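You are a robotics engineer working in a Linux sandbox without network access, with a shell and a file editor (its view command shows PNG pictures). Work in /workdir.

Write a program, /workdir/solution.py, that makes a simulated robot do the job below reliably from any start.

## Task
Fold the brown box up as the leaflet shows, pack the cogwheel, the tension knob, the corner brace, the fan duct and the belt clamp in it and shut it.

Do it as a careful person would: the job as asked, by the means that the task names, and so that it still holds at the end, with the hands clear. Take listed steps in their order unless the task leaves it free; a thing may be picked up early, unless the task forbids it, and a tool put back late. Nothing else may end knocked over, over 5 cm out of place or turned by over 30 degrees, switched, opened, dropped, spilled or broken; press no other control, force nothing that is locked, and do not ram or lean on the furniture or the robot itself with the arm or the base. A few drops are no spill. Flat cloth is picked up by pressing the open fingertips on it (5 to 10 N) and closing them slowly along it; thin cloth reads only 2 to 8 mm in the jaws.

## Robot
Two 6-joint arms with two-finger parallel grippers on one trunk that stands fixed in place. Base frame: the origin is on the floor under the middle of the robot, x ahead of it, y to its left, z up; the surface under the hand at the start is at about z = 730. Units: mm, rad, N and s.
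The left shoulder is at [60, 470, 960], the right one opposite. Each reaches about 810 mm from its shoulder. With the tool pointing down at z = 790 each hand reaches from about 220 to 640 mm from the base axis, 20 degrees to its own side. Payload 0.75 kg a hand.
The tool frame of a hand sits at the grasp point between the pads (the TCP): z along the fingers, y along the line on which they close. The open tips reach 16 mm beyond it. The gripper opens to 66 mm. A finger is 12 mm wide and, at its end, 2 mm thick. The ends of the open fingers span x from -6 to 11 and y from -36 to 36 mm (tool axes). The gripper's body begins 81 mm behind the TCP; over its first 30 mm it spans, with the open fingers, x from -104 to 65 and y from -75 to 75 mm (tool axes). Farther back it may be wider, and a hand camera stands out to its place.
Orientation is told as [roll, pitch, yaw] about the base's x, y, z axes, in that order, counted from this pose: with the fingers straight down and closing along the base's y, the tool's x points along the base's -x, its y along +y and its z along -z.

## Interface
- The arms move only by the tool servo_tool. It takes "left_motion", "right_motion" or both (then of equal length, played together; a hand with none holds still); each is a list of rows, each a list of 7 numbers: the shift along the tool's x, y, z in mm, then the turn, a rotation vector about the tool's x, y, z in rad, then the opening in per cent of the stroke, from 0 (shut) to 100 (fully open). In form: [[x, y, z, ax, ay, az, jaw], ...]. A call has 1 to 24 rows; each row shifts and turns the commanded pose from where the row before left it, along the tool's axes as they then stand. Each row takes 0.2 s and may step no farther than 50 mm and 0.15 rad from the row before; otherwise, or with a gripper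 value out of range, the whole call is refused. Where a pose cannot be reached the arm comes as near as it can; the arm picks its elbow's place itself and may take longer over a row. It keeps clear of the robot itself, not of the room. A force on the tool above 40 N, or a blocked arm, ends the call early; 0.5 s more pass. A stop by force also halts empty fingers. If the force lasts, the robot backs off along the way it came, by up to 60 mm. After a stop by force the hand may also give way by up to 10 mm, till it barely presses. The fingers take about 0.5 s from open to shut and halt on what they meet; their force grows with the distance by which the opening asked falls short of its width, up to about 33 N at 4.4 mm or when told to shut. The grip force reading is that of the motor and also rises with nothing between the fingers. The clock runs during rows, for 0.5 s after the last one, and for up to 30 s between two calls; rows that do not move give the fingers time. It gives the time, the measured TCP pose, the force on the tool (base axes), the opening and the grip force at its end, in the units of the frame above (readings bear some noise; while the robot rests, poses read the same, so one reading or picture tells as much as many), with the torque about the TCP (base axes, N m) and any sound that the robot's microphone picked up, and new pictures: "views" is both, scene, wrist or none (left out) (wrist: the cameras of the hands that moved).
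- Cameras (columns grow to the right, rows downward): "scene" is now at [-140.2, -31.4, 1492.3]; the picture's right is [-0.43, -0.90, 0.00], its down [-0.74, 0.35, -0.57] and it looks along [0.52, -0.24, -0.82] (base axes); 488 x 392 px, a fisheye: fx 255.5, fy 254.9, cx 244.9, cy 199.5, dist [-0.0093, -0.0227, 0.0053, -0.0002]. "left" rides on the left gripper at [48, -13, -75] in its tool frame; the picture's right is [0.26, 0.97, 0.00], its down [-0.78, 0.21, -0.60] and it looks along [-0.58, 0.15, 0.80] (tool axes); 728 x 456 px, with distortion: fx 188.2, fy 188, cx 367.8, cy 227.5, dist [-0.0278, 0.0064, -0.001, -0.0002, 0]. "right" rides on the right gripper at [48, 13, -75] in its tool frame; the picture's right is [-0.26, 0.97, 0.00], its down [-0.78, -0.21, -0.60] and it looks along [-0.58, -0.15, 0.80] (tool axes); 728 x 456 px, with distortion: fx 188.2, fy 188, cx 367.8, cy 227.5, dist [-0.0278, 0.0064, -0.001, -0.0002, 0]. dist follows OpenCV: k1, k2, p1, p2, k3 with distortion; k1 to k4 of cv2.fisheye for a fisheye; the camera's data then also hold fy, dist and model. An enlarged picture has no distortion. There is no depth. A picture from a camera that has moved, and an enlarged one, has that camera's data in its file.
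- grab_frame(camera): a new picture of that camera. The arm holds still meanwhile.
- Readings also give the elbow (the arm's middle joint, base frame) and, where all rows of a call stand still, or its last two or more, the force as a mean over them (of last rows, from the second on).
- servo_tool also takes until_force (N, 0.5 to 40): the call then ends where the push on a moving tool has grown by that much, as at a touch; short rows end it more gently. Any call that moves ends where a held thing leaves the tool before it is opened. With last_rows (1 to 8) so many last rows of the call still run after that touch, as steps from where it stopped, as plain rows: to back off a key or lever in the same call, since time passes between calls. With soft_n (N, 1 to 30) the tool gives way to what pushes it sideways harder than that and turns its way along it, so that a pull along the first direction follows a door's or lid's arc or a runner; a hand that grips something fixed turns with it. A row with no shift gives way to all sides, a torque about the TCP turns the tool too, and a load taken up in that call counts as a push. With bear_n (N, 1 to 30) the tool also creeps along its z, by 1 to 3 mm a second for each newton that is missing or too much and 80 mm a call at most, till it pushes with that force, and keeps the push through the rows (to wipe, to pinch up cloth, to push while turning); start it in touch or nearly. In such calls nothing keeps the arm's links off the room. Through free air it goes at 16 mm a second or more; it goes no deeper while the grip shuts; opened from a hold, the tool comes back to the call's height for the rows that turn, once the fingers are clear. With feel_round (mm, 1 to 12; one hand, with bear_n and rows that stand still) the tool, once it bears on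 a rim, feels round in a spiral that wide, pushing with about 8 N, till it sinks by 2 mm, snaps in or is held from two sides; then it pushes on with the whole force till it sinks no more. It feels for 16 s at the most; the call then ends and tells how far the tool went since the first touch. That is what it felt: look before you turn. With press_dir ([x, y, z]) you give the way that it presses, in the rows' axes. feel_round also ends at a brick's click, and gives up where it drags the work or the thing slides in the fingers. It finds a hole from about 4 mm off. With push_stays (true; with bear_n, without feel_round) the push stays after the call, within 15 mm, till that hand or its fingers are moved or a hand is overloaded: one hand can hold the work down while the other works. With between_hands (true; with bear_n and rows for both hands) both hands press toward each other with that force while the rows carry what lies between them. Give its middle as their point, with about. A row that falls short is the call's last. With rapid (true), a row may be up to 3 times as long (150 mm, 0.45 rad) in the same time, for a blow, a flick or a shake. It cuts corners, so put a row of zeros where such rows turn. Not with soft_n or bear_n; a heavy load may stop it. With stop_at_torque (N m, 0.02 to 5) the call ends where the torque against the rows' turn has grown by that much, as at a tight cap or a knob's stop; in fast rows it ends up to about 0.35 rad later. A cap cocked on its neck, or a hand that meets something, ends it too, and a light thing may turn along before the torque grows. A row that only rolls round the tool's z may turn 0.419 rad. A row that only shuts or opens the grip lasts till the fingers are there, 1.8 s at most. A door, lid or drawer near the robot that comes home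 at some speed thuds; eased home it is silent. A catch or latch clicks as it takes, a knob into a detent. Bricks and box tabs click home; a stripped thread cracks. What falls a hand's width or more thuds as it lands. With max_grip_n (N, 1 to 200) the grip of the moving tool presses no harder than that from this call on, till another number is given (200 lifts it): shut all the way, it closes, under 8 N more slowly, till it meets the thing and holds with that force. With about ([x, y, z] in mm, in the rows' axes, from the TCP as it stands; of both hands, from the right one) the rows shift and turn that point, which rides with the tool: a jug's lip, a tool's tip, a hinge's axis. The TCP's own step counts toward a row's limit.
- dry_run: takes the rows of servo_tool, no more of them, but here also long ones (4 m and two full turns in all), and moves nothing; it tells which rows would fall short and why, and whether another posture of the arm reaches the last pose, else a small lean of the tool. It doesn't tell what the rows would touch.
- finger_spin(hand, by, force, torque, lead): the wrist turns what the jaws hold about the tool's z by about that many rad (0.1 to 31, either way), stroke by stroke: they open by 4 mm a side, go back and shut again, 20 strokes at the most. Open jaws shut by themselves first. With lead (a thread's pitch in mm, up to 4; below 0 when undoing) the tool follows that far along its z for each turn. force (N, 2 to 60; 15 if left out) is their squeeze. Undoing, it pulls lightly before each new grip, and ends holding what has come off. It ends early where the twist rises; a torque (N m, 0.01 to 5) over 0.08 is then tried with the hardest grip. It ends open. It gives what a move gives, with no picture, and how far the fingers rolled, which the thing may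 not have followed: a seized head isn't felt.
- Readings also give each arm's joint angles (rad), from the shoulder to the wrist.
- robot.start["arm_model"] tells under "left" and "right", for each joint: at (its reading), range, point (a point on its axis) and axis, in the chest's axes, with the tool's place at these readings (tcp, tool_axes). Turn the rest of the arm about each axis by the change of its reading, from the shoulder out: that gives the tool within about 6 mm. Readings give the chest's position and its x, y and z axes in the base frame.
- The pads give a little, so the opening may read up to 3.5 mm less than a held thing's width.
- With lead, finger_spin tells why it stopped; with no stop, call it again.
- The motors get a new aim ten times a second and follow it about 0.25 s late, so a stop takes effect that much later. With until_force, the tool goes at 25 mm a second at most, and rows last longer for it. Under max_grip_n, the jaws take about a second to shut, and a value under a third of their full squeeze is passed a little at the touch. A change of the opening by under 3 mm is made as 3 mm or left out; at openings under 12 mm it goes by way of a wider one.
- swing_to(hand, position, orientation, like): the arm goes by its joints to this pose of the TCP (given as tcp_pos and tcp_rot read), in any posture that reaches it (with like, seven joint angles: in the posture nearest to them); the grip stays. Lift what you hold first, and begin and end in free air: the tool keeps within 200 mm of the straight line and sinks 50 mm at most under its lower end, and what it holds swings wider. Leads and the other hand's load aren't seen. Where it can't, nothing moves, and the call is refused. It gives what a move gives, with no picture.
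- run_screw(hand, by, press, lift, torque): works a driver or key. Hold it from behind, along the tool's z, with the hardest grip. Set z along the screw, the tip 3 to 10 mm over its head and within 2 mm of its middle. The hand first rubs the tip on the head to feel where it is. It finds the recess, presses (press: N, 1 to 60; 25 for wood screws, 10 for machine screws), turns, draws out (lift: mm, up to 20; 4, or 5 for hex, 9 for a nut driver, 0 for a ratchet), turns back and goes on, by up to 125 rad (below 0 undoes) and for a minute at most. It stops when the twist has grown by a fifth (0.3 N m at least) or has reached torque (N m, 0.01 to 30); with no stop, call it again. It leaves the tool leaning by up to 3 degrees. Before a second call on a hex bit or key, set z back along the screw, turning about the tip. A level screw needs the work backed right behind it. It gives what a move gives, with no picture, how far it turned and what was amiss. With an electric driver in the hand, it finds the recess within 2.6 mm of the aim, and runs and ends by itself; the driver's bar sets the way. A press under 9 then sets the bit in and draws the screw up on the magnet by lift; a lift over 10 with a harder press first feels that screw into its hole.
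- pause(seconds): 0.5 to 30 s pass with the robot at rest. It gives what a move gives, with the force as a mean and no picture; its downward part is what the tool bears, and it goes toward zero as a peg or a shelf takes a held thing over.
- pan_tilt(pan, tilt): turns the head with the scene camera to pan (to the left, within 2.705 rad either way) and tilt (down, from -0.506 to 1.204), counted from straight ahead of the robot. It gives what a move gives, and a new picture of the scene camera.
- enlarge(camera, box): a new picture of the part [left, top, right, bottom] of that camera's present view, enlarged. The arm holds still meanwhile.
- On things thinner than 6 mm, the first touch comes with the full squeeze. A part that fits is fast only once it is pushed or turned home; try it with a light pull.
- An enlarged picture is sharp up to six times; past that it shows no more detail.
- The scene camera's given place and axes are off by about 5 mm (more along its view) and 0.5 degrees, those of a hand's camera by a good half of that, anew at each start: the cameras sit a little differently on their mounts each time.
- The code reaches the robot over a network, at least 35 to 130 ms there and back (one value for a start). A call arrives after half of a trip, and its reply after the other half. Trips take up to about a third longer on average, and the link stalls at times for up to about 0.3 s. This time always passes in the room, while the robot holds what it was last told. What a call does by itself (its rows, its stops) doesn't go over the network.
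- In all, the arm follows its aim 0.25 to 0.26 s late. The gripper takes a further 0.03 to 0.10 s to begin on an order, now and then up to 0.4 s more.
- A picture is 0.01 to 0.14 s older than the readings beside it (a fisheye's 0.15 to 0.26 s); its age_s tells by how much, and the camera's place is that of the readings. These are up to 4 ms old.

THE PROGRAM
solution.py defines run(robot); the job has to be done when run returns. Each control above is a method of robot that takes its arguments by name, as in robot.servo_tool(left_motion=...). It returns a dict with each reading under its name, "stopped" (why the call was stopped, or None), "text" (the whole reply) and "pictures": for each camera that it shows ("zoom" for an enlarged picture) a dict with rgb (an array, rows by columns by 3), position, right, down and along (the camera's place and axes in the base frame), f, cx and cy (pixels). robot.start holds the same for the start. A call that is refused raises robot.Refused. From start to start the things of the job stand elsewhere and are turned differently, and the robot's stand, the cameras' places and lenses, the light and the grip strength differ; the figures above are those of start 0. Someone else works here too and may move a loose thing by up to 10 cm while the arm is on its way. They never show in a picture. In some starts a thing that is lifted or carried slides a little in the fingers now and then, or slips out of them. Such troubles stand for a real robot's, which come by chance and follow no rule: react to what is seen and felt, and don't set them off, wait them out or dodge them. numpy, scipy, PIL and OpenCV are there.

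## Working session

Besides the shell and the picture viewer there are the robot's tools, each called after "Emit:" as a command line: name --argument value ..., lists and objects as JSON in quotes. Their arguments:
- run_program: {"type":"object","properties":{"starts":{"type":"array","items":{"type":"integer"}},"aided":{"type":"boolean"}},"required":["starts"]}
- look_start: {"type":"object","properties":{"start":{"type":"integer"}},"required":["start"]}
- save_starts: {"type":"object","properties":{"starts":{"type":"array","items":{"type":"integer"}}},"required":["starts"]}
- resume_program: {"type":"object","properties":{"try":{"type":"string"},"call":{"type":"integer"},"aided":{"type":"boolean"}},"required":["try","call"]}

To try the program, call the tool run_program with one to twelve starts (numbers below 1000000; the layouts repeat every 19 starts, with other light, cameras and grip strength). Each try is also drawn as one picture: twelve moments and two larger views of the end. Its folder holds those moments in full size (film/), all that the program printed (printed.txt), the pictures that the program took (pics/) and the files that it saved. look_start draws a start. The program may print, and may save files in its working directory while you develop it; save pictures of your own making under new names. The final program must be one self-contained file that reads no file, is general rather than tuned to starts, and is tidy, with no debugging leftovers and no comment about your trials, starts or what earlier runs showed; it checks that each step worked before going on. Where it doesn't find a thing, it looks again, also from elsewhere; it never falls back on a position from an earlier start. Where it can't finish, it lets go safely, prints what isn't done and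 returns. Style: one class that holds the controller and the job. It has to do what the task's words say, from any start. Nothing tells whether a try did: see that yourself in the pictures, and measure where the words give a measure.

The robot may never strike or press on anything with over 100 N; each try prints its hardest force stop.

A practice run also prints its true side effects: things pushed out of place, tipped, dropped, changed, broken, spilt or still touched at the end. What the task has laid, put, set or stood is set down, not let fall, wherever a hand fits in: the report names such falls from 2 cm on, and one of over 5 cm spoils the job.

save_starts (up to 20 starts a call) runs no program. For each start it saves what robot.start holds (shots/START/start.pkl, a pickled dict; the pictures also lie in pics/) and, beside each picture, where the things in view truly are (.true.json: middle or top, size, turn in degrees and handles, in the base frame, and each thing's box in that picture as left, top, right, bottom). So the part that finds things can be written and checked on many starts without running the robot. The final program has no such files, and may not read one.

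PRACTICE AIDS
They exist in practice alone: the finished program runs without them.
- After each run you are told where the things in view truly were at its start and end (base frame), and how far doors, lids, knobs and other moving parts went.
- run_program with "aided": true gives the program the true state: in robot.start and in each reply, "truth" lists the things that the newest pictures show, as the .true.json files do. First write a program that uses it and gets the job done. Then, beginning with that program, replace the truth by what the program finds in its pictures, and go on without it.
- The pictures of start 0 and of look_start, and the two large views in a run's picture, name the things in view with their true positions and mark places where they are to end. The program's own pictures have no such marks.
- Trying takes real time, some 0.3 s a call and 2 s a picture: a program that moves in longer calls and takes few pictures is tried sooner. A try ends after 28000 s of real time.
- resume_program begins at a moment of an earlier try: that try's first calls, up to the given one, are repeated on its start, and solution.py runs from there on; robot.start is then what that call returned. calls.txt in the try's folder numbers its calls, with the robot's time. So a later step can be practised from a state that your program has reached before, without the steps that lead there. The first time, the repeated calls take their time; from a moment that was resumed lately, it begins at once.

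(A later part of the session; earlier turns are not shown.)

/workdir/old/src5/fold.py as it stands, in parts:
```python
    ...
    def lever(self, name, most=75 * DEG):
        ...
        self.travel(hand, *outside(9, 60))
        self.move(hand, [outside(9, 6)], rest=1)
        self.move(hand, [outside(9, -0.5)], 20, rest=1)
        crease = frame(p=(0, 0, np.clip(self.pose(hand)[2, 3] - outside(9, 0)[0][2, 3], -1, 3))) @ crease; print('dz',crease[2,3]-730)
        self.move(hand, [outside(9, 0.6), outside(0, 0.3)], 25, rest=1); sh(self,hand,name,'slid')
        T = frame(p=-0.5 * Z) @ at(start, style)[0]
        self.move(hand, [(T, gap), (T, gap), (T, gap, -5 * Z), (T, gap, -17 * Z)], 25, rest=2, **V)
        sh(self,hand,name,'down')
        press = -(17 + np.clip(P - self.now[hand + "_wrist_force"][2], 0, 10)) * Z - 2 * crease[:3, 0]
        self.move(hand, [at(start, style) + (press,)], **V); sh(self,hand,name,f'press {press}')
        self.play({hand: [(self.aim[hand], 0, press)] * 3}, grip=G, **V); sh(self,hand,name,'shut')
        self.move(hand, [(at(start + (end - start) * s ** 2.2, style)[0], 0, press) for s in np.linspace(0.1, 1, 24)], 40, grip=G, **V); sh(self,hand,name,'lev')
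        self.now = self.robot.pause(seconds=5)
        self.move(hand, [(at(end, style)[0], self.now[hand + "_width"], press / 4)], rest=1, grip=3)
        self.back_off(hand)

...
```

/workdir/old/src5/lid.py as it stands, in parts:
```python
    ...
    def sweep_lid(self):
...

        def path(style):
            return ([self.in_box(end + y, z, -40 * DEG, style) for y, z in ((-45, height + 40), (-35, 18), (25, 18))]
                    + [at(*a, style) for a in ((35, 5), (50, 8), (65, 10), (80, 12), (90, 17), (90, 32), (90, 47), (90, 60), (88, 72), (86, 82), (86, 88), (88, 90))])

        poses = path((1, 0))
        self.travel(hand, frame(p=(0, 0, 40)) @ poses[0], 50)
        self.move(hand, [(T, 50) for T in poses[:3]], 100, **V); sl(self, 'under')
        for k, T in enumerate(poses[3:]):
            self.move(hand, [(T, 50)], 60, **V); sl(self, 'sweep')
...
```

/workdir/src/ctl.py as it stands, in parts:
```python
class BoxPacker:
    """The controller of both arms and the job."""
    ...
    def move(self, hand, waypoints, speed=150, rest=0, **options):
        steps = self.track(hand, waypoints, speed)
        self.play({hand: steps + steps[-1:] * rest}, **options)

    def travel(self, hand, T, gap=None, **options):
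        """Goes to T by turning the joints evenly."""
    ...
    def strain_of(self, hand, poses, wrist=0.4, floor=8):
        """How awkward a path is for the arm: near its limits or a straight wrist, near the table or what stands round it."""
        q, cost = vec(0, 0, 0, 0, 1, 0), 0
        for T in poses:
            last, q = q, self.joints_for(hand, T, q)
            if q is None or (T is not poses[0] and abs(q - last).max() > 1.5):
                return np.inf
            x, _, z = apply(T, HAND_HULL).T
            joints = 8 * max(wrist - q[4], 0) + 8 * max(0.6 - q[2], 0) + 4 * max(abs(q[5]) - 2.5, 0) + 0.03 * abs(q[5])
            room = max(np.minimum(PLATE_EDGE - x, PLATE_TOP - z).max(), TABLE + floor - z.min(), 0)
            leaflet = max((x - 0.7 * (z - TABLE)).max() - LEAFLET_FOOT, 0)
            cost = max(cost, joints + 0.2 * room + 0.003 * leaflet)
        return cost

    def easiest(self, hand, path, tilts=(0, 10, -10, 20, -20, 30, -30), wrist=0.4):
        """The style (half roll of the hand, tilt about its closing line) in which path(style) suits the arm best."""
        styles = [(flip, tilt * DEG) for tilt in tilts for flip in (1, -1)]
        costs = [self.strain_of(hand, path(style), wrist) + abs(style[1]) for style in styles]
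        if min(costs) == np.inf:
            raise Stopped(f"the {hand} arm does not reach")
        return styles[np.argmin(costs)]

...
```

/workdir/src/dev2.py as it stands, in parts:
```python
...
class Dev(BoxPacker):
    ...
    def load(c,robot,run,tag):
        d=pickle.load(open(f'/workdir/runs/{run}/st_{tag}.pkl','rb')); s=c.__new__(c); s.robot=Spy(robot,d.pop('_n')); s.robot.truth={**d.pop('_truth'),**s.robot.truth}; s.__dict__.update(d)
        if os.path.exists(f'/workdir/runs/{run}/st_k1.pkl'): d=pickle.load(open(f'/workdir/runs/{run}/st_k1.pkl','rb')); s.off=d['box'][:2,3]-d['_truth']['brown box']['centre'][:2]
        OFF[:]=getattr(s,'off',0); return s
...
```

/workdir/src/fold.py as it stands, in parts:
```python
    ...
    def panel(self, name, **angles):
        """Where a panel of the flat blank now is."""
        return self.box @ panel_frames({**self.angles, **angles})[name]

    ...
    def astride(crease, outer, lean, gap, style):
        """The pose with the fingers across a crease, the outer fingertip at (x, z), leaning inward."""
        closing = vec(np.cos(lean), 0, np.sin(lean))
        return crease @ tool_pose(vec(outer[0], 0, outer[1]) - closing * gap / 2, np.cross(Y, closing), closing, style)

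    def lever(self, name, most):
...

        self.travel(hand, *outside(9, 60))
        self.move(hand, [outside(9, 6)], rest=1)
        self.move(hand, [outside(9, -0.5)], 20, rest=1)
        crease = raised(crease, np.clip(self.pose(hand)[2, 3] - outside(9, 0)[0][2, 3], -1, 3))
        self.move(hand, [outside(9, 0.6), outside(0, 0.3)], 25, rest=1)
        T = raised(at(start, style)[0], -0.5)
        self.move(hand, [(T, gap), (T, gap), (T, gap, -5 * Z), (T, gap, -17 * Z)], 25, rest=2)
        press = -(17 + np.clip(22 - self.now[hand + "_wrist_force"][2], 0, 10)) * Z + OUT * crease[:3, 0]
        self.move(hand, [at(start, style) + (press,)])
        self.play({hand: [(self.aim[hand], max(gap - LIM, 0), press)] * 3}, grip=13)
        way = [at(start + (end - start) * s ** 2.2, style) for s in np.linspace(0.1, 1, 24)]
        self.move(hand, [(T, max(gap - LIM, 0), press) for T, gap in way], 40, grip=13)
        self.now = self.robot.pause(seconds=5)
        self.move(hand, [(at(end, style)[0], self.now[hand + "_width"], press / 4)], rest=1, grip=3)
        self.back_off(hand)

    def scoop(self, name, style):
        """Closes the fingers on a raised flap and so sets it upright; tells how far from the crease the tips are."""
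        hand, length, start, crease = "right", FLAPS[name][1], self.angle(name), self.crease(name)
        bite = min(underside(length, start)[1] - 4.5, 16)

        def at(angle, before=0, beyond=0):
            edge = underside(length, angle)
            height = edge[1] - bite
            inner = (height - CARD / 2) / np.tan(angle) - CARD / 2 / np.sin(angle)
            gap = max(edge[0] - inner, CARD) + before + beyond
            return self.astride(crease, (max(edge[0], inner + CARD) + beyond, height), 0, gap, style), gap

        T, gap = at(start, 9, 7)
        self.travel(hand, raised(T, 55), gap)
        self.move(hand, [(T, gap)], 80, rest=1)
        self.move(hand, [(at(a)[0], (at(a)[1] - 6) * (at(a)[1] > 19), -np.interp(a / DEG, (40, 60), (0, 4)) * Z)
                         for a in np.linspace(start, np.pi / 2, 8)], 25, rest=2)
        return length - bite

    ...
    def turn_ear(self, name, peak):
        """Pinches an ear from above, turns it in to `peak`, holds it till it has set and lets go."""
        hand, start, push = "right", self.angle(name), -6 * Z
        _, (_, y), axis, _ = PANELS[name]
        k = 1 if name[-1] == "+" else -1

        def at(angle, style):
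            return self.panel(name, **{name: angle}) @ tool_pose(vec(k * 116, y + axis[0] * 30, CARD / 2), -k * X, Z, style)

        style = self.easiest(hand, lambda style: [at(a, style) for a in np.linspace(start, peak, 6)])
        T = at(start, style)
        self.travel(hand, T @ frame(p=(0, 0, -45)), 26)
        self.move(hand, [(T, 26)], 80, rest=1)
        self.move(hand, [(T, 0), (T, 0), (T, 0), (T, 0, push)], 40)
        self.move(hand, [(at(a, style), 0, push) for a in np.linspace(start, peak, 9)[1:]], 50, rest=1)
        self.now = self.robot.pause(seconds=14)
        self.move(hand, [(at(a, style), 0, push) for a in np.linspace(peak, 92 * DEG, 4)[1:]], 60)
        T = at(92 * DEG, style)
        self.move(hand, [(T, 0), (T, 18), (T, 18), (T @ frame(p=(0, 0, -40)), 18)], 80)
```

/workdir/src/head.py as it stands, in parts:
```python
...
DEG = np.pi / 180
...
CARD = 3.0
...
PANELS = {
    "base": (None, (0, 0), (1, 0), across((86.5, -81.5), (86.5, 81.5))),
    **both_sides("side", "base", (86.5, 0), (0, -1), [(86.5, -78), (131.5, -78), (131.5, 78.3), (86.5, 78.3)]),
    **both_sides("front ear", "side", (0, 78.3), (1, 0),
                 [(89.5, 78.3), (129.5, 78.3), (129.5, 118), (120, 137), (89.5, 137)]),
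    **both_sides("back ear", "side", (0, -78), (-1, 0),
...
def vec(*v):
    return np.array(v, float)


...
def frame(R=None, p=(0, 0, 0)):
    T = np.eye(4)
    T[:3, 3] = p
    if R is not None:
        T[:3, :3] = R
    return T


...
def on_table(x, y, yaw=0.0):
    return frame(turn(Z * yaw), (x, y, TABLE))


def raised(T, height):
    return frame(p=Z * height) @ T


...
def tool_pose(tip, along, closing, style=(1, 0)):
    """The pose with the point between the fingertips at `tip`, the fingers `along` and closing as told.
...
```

```bash
cd /workdir
python3 - <<'E'
p='src/fold.py'; s=open(p).read()
s=s.replace("+ OUT * crease","- 2 * crease").replace("gap - LIM","gap - 12")
s=s.replace('''    def scoop(self''','''    def draw(self, name):
        """Draws the blank outward with a fingertip against the slope of a raised flap."""
        crease = self.crease(name)
        style = self.easiest("right", lambda style: [self.astride(crease, (x, 5), 0, 0, style) for x in (0, 50)])
        low, far = (self.astride(crease, (x, CARD + 1), 0, 0, style) for x in (0, 50))
        self.travel("right", raised(low, 60), 0)
        self.move("right", [(raised(low, 8), 0)], 100)
        self.move("right", [(low, 0), (low, 0, -2 * Z), (far, 0, -2 * Z), (raised(far, 50), 0)], 40)

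    def scoop(self''')
s=s.replace('''        style = self.easiest(hand, lambda style: [at(a, style) for a in np.linspace(start, peak, 6)])
''','''        def path(style):
            return [at(a, style) for a in np.linspace(start, peak, 6)] + [
                at(a, style) @ frame(p=(0, 0, -45)) for a in (np.pi / 2, start)]

        if min(self.strain_of(hand, path((flip, 0))) for flip in (1, -1)) > 2.5:
            peak = min(peak, start + 125 * DEG)                      # the wrist can't roll all the way at once
        style = self.easiest(hand, path)
''')
open(p,'w').write(s)
p='src/ctl.py'; s=open(p).read()
s=s.replace("abs(q - last).max() > 1.5","abs(q - last).max() > 2.2")
open(p,'w').write(s)
E
cat > c4.py <<'E'
from t2 import *
class R: start=pickle.load(open('shots/0/start.pkl','rb'))
j=BoxPacker(R); j.angles.update({'side+':88*DEG,'side-':88*DEG})
for name in ('front ear+','back ear+','front ear-','back ear-'):
  _, (_, y), axis, _ = PANELS[name]; k=1 if name[-1]=='+' else -1; print(name)
  at=lambda a,st: j.panel(name, **{name: a}) @ tool_pose(vec(k * 116, y + axis[0] * 30, CARD / 2), -k * X, Z, st)
  for x in (335,360,390,410):
    o=''
    for yy in (-130,-160,-190):
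      for a0 in (0,-15,-30):
        j.box=on_table(x,yy); o+=' %4.1f'%min(9.9,min(j.strain_of('right',[at(a*DEG,(f,t*DEG)) for a in np.linspace(a0,154,6)])+abs(t*DEG) for f in (1,-1) for t in (0,10,-10,20,-20)))
      o+=' |'
    print(x,o)
E
python3 c4.py
```

```text
front ear+
335   0.1  0.7  1.9 |  0.1  0.4  1.5 |  0.1  0.3  1.2 |
360   0.2  0.6  1.8 |  0.1  0.4  1.4 |  0.1  0.2  1.0 |
390   9.9  9.9  9.9 |  0.2  0.3  1.5 |  0.1  0.2  1.2 |
410   9.9  9.9  9.9 |  9.9  9.9  9.9 |  0.1  0.2  1.2 |
back ear+
335   0.1  0.1  0.1 |  0.1  0.1  0.1 |  0.1  0.1  0.1 |
360   0.1  0.1  0.1 |  0.1  0.1  0.1 |  0.0  0.0  0.1 |
390   0.1  0.1  0.1 |  0.0  0.0  0.0 |  0.0  0.0  0.1 |
410   0.1  0.1  0.1 |  0.0  0.0  0.1 |  0.0  0.0  0.1 |
front ear-
335   0.1  0.1  0.1 |  0.1  0.1  0.1 |  0.1  0.1  0.1 |
360   0.1  0.1  0.1 |  0.1  0.1  0.1 |  0.1  0.1  0.1 |
390   0.1  0.1  0.1 |  0.1  0.1  0.1 |  0.1  0.1  0.1 |
410   0.1  0.1  0.1 |  0.1  0.1  0.1 |  0.1  0.1  0.1 |
back ear-
335   0.2  1.3  9.9 |  0.1  1.1  3.7 |  0.1  0.8  2.0 |
360   0.1  1.0  3.2 |  0.1  0.8  2.0 |  0.1  0.5  1.6 |
390   0.1  0.5  1.9 |  0.1  0.5  1.6 |  0.1  0.2  1.3 |
410   0.1  0.2  1.7 |  0.1  0.3  1.4 |  0.1  0.1  1.0 |
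```

```bash
cd /workdir; ls; wc -l src/*.py; cat mk2.sh
```

```text
__pycache__
a1.py
a10.py
a11.py
a12.py
a13.py
a2.py
a3.py
a4.py
a5.py
a6.py
a7.py
a8.py
a9.py
b1.py
c1.py
c2.py
c3.py
c4.py
calfit.pkl
lay.py
lg
mk.sh
mk2.sh
mock0.py
mock1.py
old
pics
plot.py
pr
runs
shots
solution.py
src
start0
t2.py
tools.py
v
vw.py
    53 src/base.py
   201 src/ctl.py
    67 src/dev.py
    85 src/dev2.py
    28 src/e1.py
    40 src/e2.py
    53 src/fit0.py
   149 src/fold.py
   319 src/head.py
    84 src/job.py
    20 src/lev.py
    47 src/lid.py
    26 src/look.py
   172 src/parts.py
    91 src/roll.py
   180 src/see.py
    33 src/vis.py
    19 src/x1.py
     9 src/x10.py
     5 src/x11.py
     9 src/x12.py
     8 src/x13.py
    35 src/x14.py
    17 src/x15.py
    12 src/x16.py
    33 src/x17.py
     5 src/x18.py
    14 src/x19.py
    21 src/x2.py
     8 src/x20.py
     3 src/x21.py
     4 src/x22.py
    23 src/x3.py
    21 src/x4.py
    18 src/x5.py
    28 src/x6.py
    17 src/x7.py
     7 src/x8.py
     8 src/x9.py
    33 src/y1.py
  2005 total
#!/bin/bash
# usage: mk2.sh SECONDS xN.py
./mk.sh $1 head.py ctl.py see.py look.py parts.py fold.py roll.py lid.py job.py dev2.py $2
```

```bash
cd /workdir; cat src/head.py
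```

```text
"""Folds the flat brown box as its leaflet shows, packs five parts in it and shuts it."""
from itertools import product

import cv2
import numpy as np
from scipy.ndimage import gaussian_filter1d
from scipy.spatial import cKDTree
from scipy.spatial.transform import Rotation

cv2.setNumThreads(1)

# ---- the robot (mm, rad; joints: waist, shoulder, elbow, forearm roll, wrist pitch, wrist roll)
HANDS = ("right", "left")
SIDE = {"right": 1, "left": -1}
UPPER_ARM, ELBOW_KINK, FOREARM, HAND_LENGTH = 305.85, 0.196, 300.0, 200.0
JOINT_LOW = np.array([-3.05, -1.81, 0.3, -3.05, -1.83, -3.05])
JOINT_HIGH = np.array([3.05, 1.22, 3.1, 3.05, 2.19, 3.05])
JOINT_STIFFNESS = np.array([120.0, 200, 230, 50, 50, 20])     # N m / rad
DOWN = np.diag([-1.0, 1.0, -1.0])
STROKE, TIP = 66.0, 16.0
TABLE = 730.0
PLATE_EDGE, PLATE_TOP = 190.0, 840.0                          # the robot's own mounting plate, with a margin
LEAFLET_FOOT = 535.0                                          # a leaning leaflet may stand from here on
HAND_HULL = np.array([(x, y, z) for x in (-35, 27) for y in (-78, 78) for z in (-72, -105)]
                     + [(58, 0, -70), (-107, 20, -88), (-107, -20, -88), (-107, 0, -130)], float)
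X, Y, Z = np.eye(3)
DEG = np.pi / 180

# ---- the blank, lying flat: x across it, y toward the front wall, z up from the table
CARD = 3.0


def both_sides(name, parent, hinge, axis, outline):
    """The far (+x) panel and its mirror image, the near (-x) one."""
    return {name + s: (parent + s if parent == "side" else parent, (k * hinge[0], hinge[1]),
                       (axis[0], k * axis[1]), [(k * x, y) for x, y in outline])
            for s, k in (("+", 1), ("-", -1))}


def across(*half):
    return list(half) + [(-x, y) for x, y in reversed(half)]


# name: (parent, point on the crease, axis of the fold, outline)
PANELS = {
    "base": (None, (0, 0), (1, 0), across((86.5, -81.5), (86.5, 81.5))),
    **both_sides("side", "base", (86.5, 0), (0, -1), [(86.5, -78), (131.5, -78), (131.5, 78.3), (86.5, 78.3)]),
    **both_sides("front ear", "side", (0, 78.3), (1, 0),
                 [(89.5, 78.3), (129.5, 78.3), (129.5, 118), (120, 137), (89.5, 137)]),
    **both_sides("back ear", "side", (0, -78), (-1, 0),
                 [(89.5, -78), (129.5, -78), (129.5, -109.5), (120, -130), (89.5, -130)]),
    "front": ("base", (0, 81.5), (1, 0), across((87, 81.5), (87, 126.6))),
    "top": ("front", (0, 126.6), (1, 0), across((84, 126.6), (84, 133.4))),
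    "inner": ("top", (0, 133.4), (1, 0), across((83.5, 133.4), (80.5, 176))),
    "back": ("base", (0, -81.5), (-1, 0), across((87, -81.5), (87, -127))),
    "lid": ("back", (0, -127), (-1, 0), across((82, -127), (82, -279))),
    **both_sides("wing", "lid", (82, 0), (0, -1),
                 [(82, -132), (95, -140), (107, -153), (118.5, -172), (118.5, -257), (82, -270)]),
    "flap": ("lid", (0, -279), (-1, 0), across((77, -279), (66, -315))),
}
# the panels that are lifted from the table: the middle of the crease and the length to the free edge
FLAPS = {"side+": ((86.5, 0), 45), "side-": ((-86.5, 0), 45), "wing+": ((82, -215), 36.5),
         "wing-": ((-82, -215), 36.5), "flap": ((0, -279), 36), "inner": ((0, 130), 46)}
# the dark creases, slits and slots of the flat blank: (from, to, width)
DARK_LINES = [((-25, 81.5), (25, 81.5), 5), ((-84, -81.5), (84, -81.5), 5), ((-80, 130), (80, 130), 11),
              ((-80, -126.3), (80, -126.3), 6), ((-76, -278), (76, -278), 5)] + [
    ((k * a[0], a[1]), (k * b[0], b[1]), w) for k in (1, -1) for a, b, w in (
        ((86.5, -76), (86.5, 76), 5), ((90, 78.4), (129, 78.4), 5), ((90, -78), (129, -78), 5),
        ((81.6, -134), (81.6, -268), 5), ((88.3, 80), (88.3, 126), 2.5), ((88.3, -80), (88.3, -126), 2.5),
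        ((31, 75.2), (64, 75.2), 3.5))]

# the point to look at for each panel, and the way out of the box there
LOOKOUTS = {"side": ((128, 0), (1, 0)), "wing": ((115, -215), (1, 0)), "flap": ((0, -312), (0, -1)),
            "front ear": ((0, 120), (0, 1)), "back ear": ((0, -120), (0, -1)), "inner": ((0, 165), (0, 1)),
            "base": ((0, -100), (0, -1)), "lid": ((0, 85), (0, 1))}
# where the box is slid to, so that the arms reach what they work on: (x, y) of its middle
NEAR_EDGE_SPOT, FRONT_SPOT, PACKING_SPOT = (390, -162), (335, -130), (335, -10)
PLACES_IN_BOX = [(48, -32), (-48, -32), (48, 26), (-48, 26), (0, -3)]


# ---- the parts
def prism(outline, height):
    return [(x, y, z) for x, y in outline for z in (0, height)]


def disc(radius, height):
    return prism([(radius * np.cos(a), radius * np.sin(a)) for a in np.arange(24) * 15 * DEG], height)


# name: (colour as shares of red, green and blue, with the wood's as white; corners;
#        grips as (x, y, heading of the closing line, width))
PARTS = {
    "cogwheel": ((0.10, 0.27, 0.63), disc(20.5, 11) + disc(8, 17), [(0, 0, a, 40) for a in range(0, 180, 15)]),
    "tension knob": ((0.64, 0.16, 0.21), disc(17, 17), [(0, 0, a, 33) for a in range(0, 180, 15)]),
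    "corner brace": ((0.19, 0.47, 0.34), prism([(-20, -20), (20, -20), (20, -12), (-12, 20), (-20, 20)], 18),
                     [(0, -15, 0, 40), (-15, 0, 90, 40)]),
    "fan duct": ((0.57, 0.34, 0.09), prism([(-19, -20), (19, -20), (19, 1), (11, 20), (-11, 20), (-19, 1)], 17),
                 [(0, -8, 0, 38), (0, 0, 90, 40)]),
    "belt clamp": ((0.42, 0.44, 0.14), prism(across((21, -12), (21, 12)), 17), [(0, 0, 90, 24), (0, 0, 0, 42)]),
}
WOOD, GREY = (0.333, 0.333, 0.333), (0.24, 0.31, 0.45)
PART_GRIP = 20


class Unfinished(Exception):
    """A step could not be done."""


class Stopped(Exception):
    """A motion was cut short, or can't be made."""


def vec(*v):
    return np.array(v, float)


def unit(v):
    return v / np.linalg.norm(v, axis=-1, keepdims=True)


def turn(v):
    """The rotation matrix of a rotation vector."""
    return cv2.Rodrigues(np.asarray(v, float))[0]


def rotvec(R):
    return Rotation.from_matrix(R).as_rotvec()


def frame(R=None, p=(0, 0, 0)):
    T = np.eye(4)
    T[:3, 3] = p
    if R is not None:
        T[:3, :3] = R
    return T


def apply(T, points):
    return np.asarray(points, float) @ T[:3, :3].T + T[:3, 3]


def about(point, v):
    """The motion that turns by the rotation vector v about a point."""
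    R = turn(v)
    return frame(R, point - R @ point)


def blend(A, B, s):
    return frame(A[:3, :3] @ turn(s * rotvec(A[:3, :3].T @ B[:3, :3])), A[:3, 3] + s * (B[:3, 3] - A[:3, 3]))


def on_table(x, y, yaw=0.0):
    return frame(turn(Z * yaw), (x, y, TABLE))


def raised(T, height):
    return frame(p=Z * height) @ T


def shoulder(hand):
    return vec(60, -470 * SIDE[hand], 960)


def chain(hand, q):
    """The tool's pose, and each joint's axis and a point on it."""
    s, root = SIDE[hand], shoulder(hand)
    waist = turn(Z * s * q[0])
    elbow = root + waist @ vec(np.sin(q[1] + ELBOW_KINK), 0, np.cos(q[1] + ELBOW_KINK)) * UPPER_ARM
    fore = waist @ turn(Y * (q[1] + q[2]))
    wrist = elbow + fore[:, 2] * FOREARM
    rolled = fore @ turn(Z * s * q[3])
    R = rolled @ turn(Y * q[4]) @ turn(Z * s * q[5])
    axes = np.array([s * Z, waist[:, 1], waist[:, 1], s * fore[:, 2], rolled[:, 1], s * R[:, 2]])
    return frame(R, wrist + R[:, 2] * HAND_LENGTH), axes, np.array([root, root, elbow, wrist, wrist, wrist])


def solve_joints(hand, T, like):
    """The joint angles for a tool pose that lie nearest to `like`, or None beyond reach."""
    s = SIDE[hand]
    w = T[:3, 3] - T[:3, 2] * HAND_LENGTH - shoulder(hand)
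    c = (w @ w - UPPER_ARM ** 2 - FOREARM ** 2) / (2 * UPPER_ARM * FOREARM)
    if abs(c) > 1:
        return None
    waist, bend = np.arctan2(w[1], w[0]), np.arccos(c)
    lift = np.arctan2(np.hypot(w[0], w[1]), w[2]) - np.arctan2(FOREARM * np.sin(bend), UPPER_ARM + FOREARM * c)
    M = (turn(Z * waist) @ turn(Y * (lift + bend))).T @ T[:3, :3]
    options = []
    for k in (1, -1):
        q = vec(s * waist, lift - ELBOW_KINK, bend + ELBOW_KINK, s * np.arctan2(k * M[1, 2], k * M[0, 2]),
                k * np.arccos(np.clip(M[2, 2], -1, 1)), s * np.arctan2(k * M[2, 1], -k * M[2, 0]))
        options.append(q)
    return min(options, key=lambda q: abs(q[3] - like[3]) + abs(q[4] - like[4]))


def gravity(hand, q):
    """The torque (N m) that the arm's weight puts on each joint."""
    T, axes, at = chain(hand, q)
    load = np.zeros(6)
    for mass, centre, last in ((0.8, (at[0] + at[2]) / 2, 2), (0.7, (at[2] + at[3]) / 2, 3),
                               (0.9, at[3] + T[:3, 2] * 80, 5)):
        arm = centre - at[:last]
        load[:last] += mass * 9.81e-3 * (arm[:, 0] * axes[:last, 1] - arm[:, 1] * axes[:last, 0])
    return load


def tool_pose(tip, along, closing, style=(1, 0)):
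    """The pose with the point between the fingertips at `tip`, the fingers `along` and closing as told.

    A style rolls the hand half round (-1) and tilts it about the closing line."""
    flip, tilt = style
    z = unit(np.asarray(along, float))
    y = unit(closing - z * (closing @ z))
    R = turn(y * tilt) @ np.array([np.cross(flip * y, z), flip * y, z]).T
    return frame(R, tip - z * 6 * abs(np.sin(tilt)) - R[:, 2] * TIP)


def panel_frames(angles):
    """Each panel's motion from the flat blank, for the given crease angles."""
    frames = {"base": np.eye(4)}
    for name, (parent, point, axis, _) in PANELS.items():
        if parent:
            frames[name] = frames[parent] @ about(vec(*point, CARD / 2), vec(*axis, 0) * angles.get(name, 0))
    return frames


def front_angles(front, fold):
    """The three creases of the front; of a fold over the wall's top, the first crease takes the most."""
    top = min(0.85 * fold, np.pi / 2)
    return {"front": front, "top": top, "inner": fold - top}


def underside(radius, angle):
    """The point (x, z) on the outer face of a flap, this far from its crease."""
    return vec(radius * np.cos(angle) + CARD / 2 * np.sin(angle), CARD / 2 * (1 - np.cos(angle)) + radius * np.sin(angle))


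def camera_pose(picture):
    u, _, vt = np.linalg.svd(np.array([picture["right"], picture["down"], picture["along"]], float).T)
    return frame(u @ vt, picture["position"])


def project(picture, pose, points):
    """The pixels of points for a camera at `pose`; points out of its field land far outside."""
    c = (np.asarray(points, float) - pose[:3, 3]) @ pose[:3, :3]
    depth = np.maximum(c[..., 2], 1e-3)
    x, y = c[..., 0] / depth, c[..., 1] / depth
    r2 = np.clip(x * x + y * y, 1e-12, 9)
    k = picture.get("dist")
    if picture.get("model") == "radial":
        g = 1 + r2 * (k[0] + r2 * (k[1] + r2 * k[4]))
        x, y = x * g + 2 * k[2] * x * y + k[3] * (r2 + 2 * x * x), y * g + k[2] * (r2 + 2 * y * y) + 2 * k[3] * x * y
    elif picture.get("model") == "fisheye":
        t = np.arctan(np.sqrt(r2))
        g = t * (1 + k[0] * t ** 2 + k[1] * t ** 4 + k[2] * t ** 6 + k[3] * t ** 8) / np.sqrt(r2)
        x, y = x * g, y * g
    pixels = np.stack([x * picture["f"] + picture["cx"], y * picture.get("fy", picture["f"]) + picture["cy"]], -1)
    return np.where((r2 < 9)[..., None], pixels, -1e4)


def sample(image, pixels):
    flat = pixels.reshape(len(pixels), -1, 2).astype(np.float32)
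    return cv2.remap(image, flat, None, cv2.INTER_LINEAR).reshape(pixels.shape[:-1] + image.shape[2:])


def brown_shades(picture):
    """The log brightness of a picture, and where it shows card or wood."""
    rgb = picture["rgb"].astype(np.float32)
    r, g, b = rgb.transpose(2, 0, 1)
    grey = rgb.mean(2)
    brown = ((r > b * 1.15) & (r < g * 1.55) & (r > g) & (grey > 45)).astype(np.uint8)
    brown = cv2.erode(cv2.morphologyEx(brown, cv2.MORPH_CLOSE, np.ones((7, 7))), np.ones((5, 5)))
    return np.log(grey + 5), brown.astype(np.float32)


def table_grid(low, high, step, height):
    x, y = np.meshgrid(*(np.arange(a, b, step) for a, b in zip(low, high)), indexing="ij")
    return np.stack([x, y, np.full_like(x, TABLE + height, float)], -1)


def colour_map(view, grid):
    """What each point of a grid looks like: a part (by its number), wood (5) or anything else (6)."""
    picture = view[0]
    wood = np.median(picture["rgb"][brown_shades(picture)[1] > 0], axis=0)
    rgb = sample(np.float32(picture["rgb"] / wood), project(*view, grid))
    shares = rgb / (rgb.sum(2, keepdims=True) + 1e-6)
    colours = [part[0] for part in PARTS.values()] + [WOOD, GREY]
    nearest = np.argmin([((shares - np.float32(c)) ** 2).sum(2) for c in colours], axis=0)
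    return np.where(rgb.mean(2) > np.where(nearest == 5, 0.55, 0.17), nearest, 6)


def blobs(mask, grid, least):
    """The outlines, on the grid's plane, of the patches of a mask that cover at least so many square mm."""
    mask = cv2.morphologyEx(np.uint8(mask), cv2.MORPH_OPEN, np.ones((3, 3)))
    mask = cv2.morphologyEx(mask, cv2.MORPH_CLOSE, np.ones((5, 5)))
    cell = (grid[1, 0, 0] - grid[0, 0, 0]) ** 2
    return [grid[c[:, 0, 1], c[:, 0, 0], :2] for c in cv2.findContours(mask, cv2.RETR_EXTERNAL, cv2.CHAIN_APPROX_SIMPLE)[0]
            if cv2.contourArea(c) * cell > least]


def fit_part(corners, outline, view):
    """The misfit (mm) and the pose of a part whose silhouette on the table has that outline."""
    eye = view[1][:3, 3]
    blur = 1.3 * np.linalg.norm(eye - (*outline[0], TABLE)) / view[0]["f"]
    ways = np.array([turn(Z * a)[:2, 0] for a in np.arange(36) * 10 * DEG])
    yaws = np.arange(0, 360, 2) * DEG
    turned = np.array([corners @ turn(Z * a).T for a in yaws])
    scale = ((eye[2] - TABLE) / (eye[2] - TABLE - turned[..., 2]))[..., None]
    seen, at = (outline @ ways.T).max(0) + blur, np.tile(outline.mean(0), (len(yaws), 1))
    for _ in range(4):
        misfit = seen - ((eye[:2] + (turned[..., :2] + at[:, None] - eye[:2]) * scale) @ ways.T).max(1)
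        at += misfit @ ways * 2 / len(ways) / scale.mean()
    misfit = np.sqrt((misfit ** 2).mean(1))
    best = misfit.argmin()
    return misfit[best], on_table(*at[best], yaws[best])


def depth_in(polygon, point):
    """How far a point lies inside a polygon; below zero outside."""
    return cv2.pointPolygonTest(polygon, (float(point[0]), float(point[1])), True)
```

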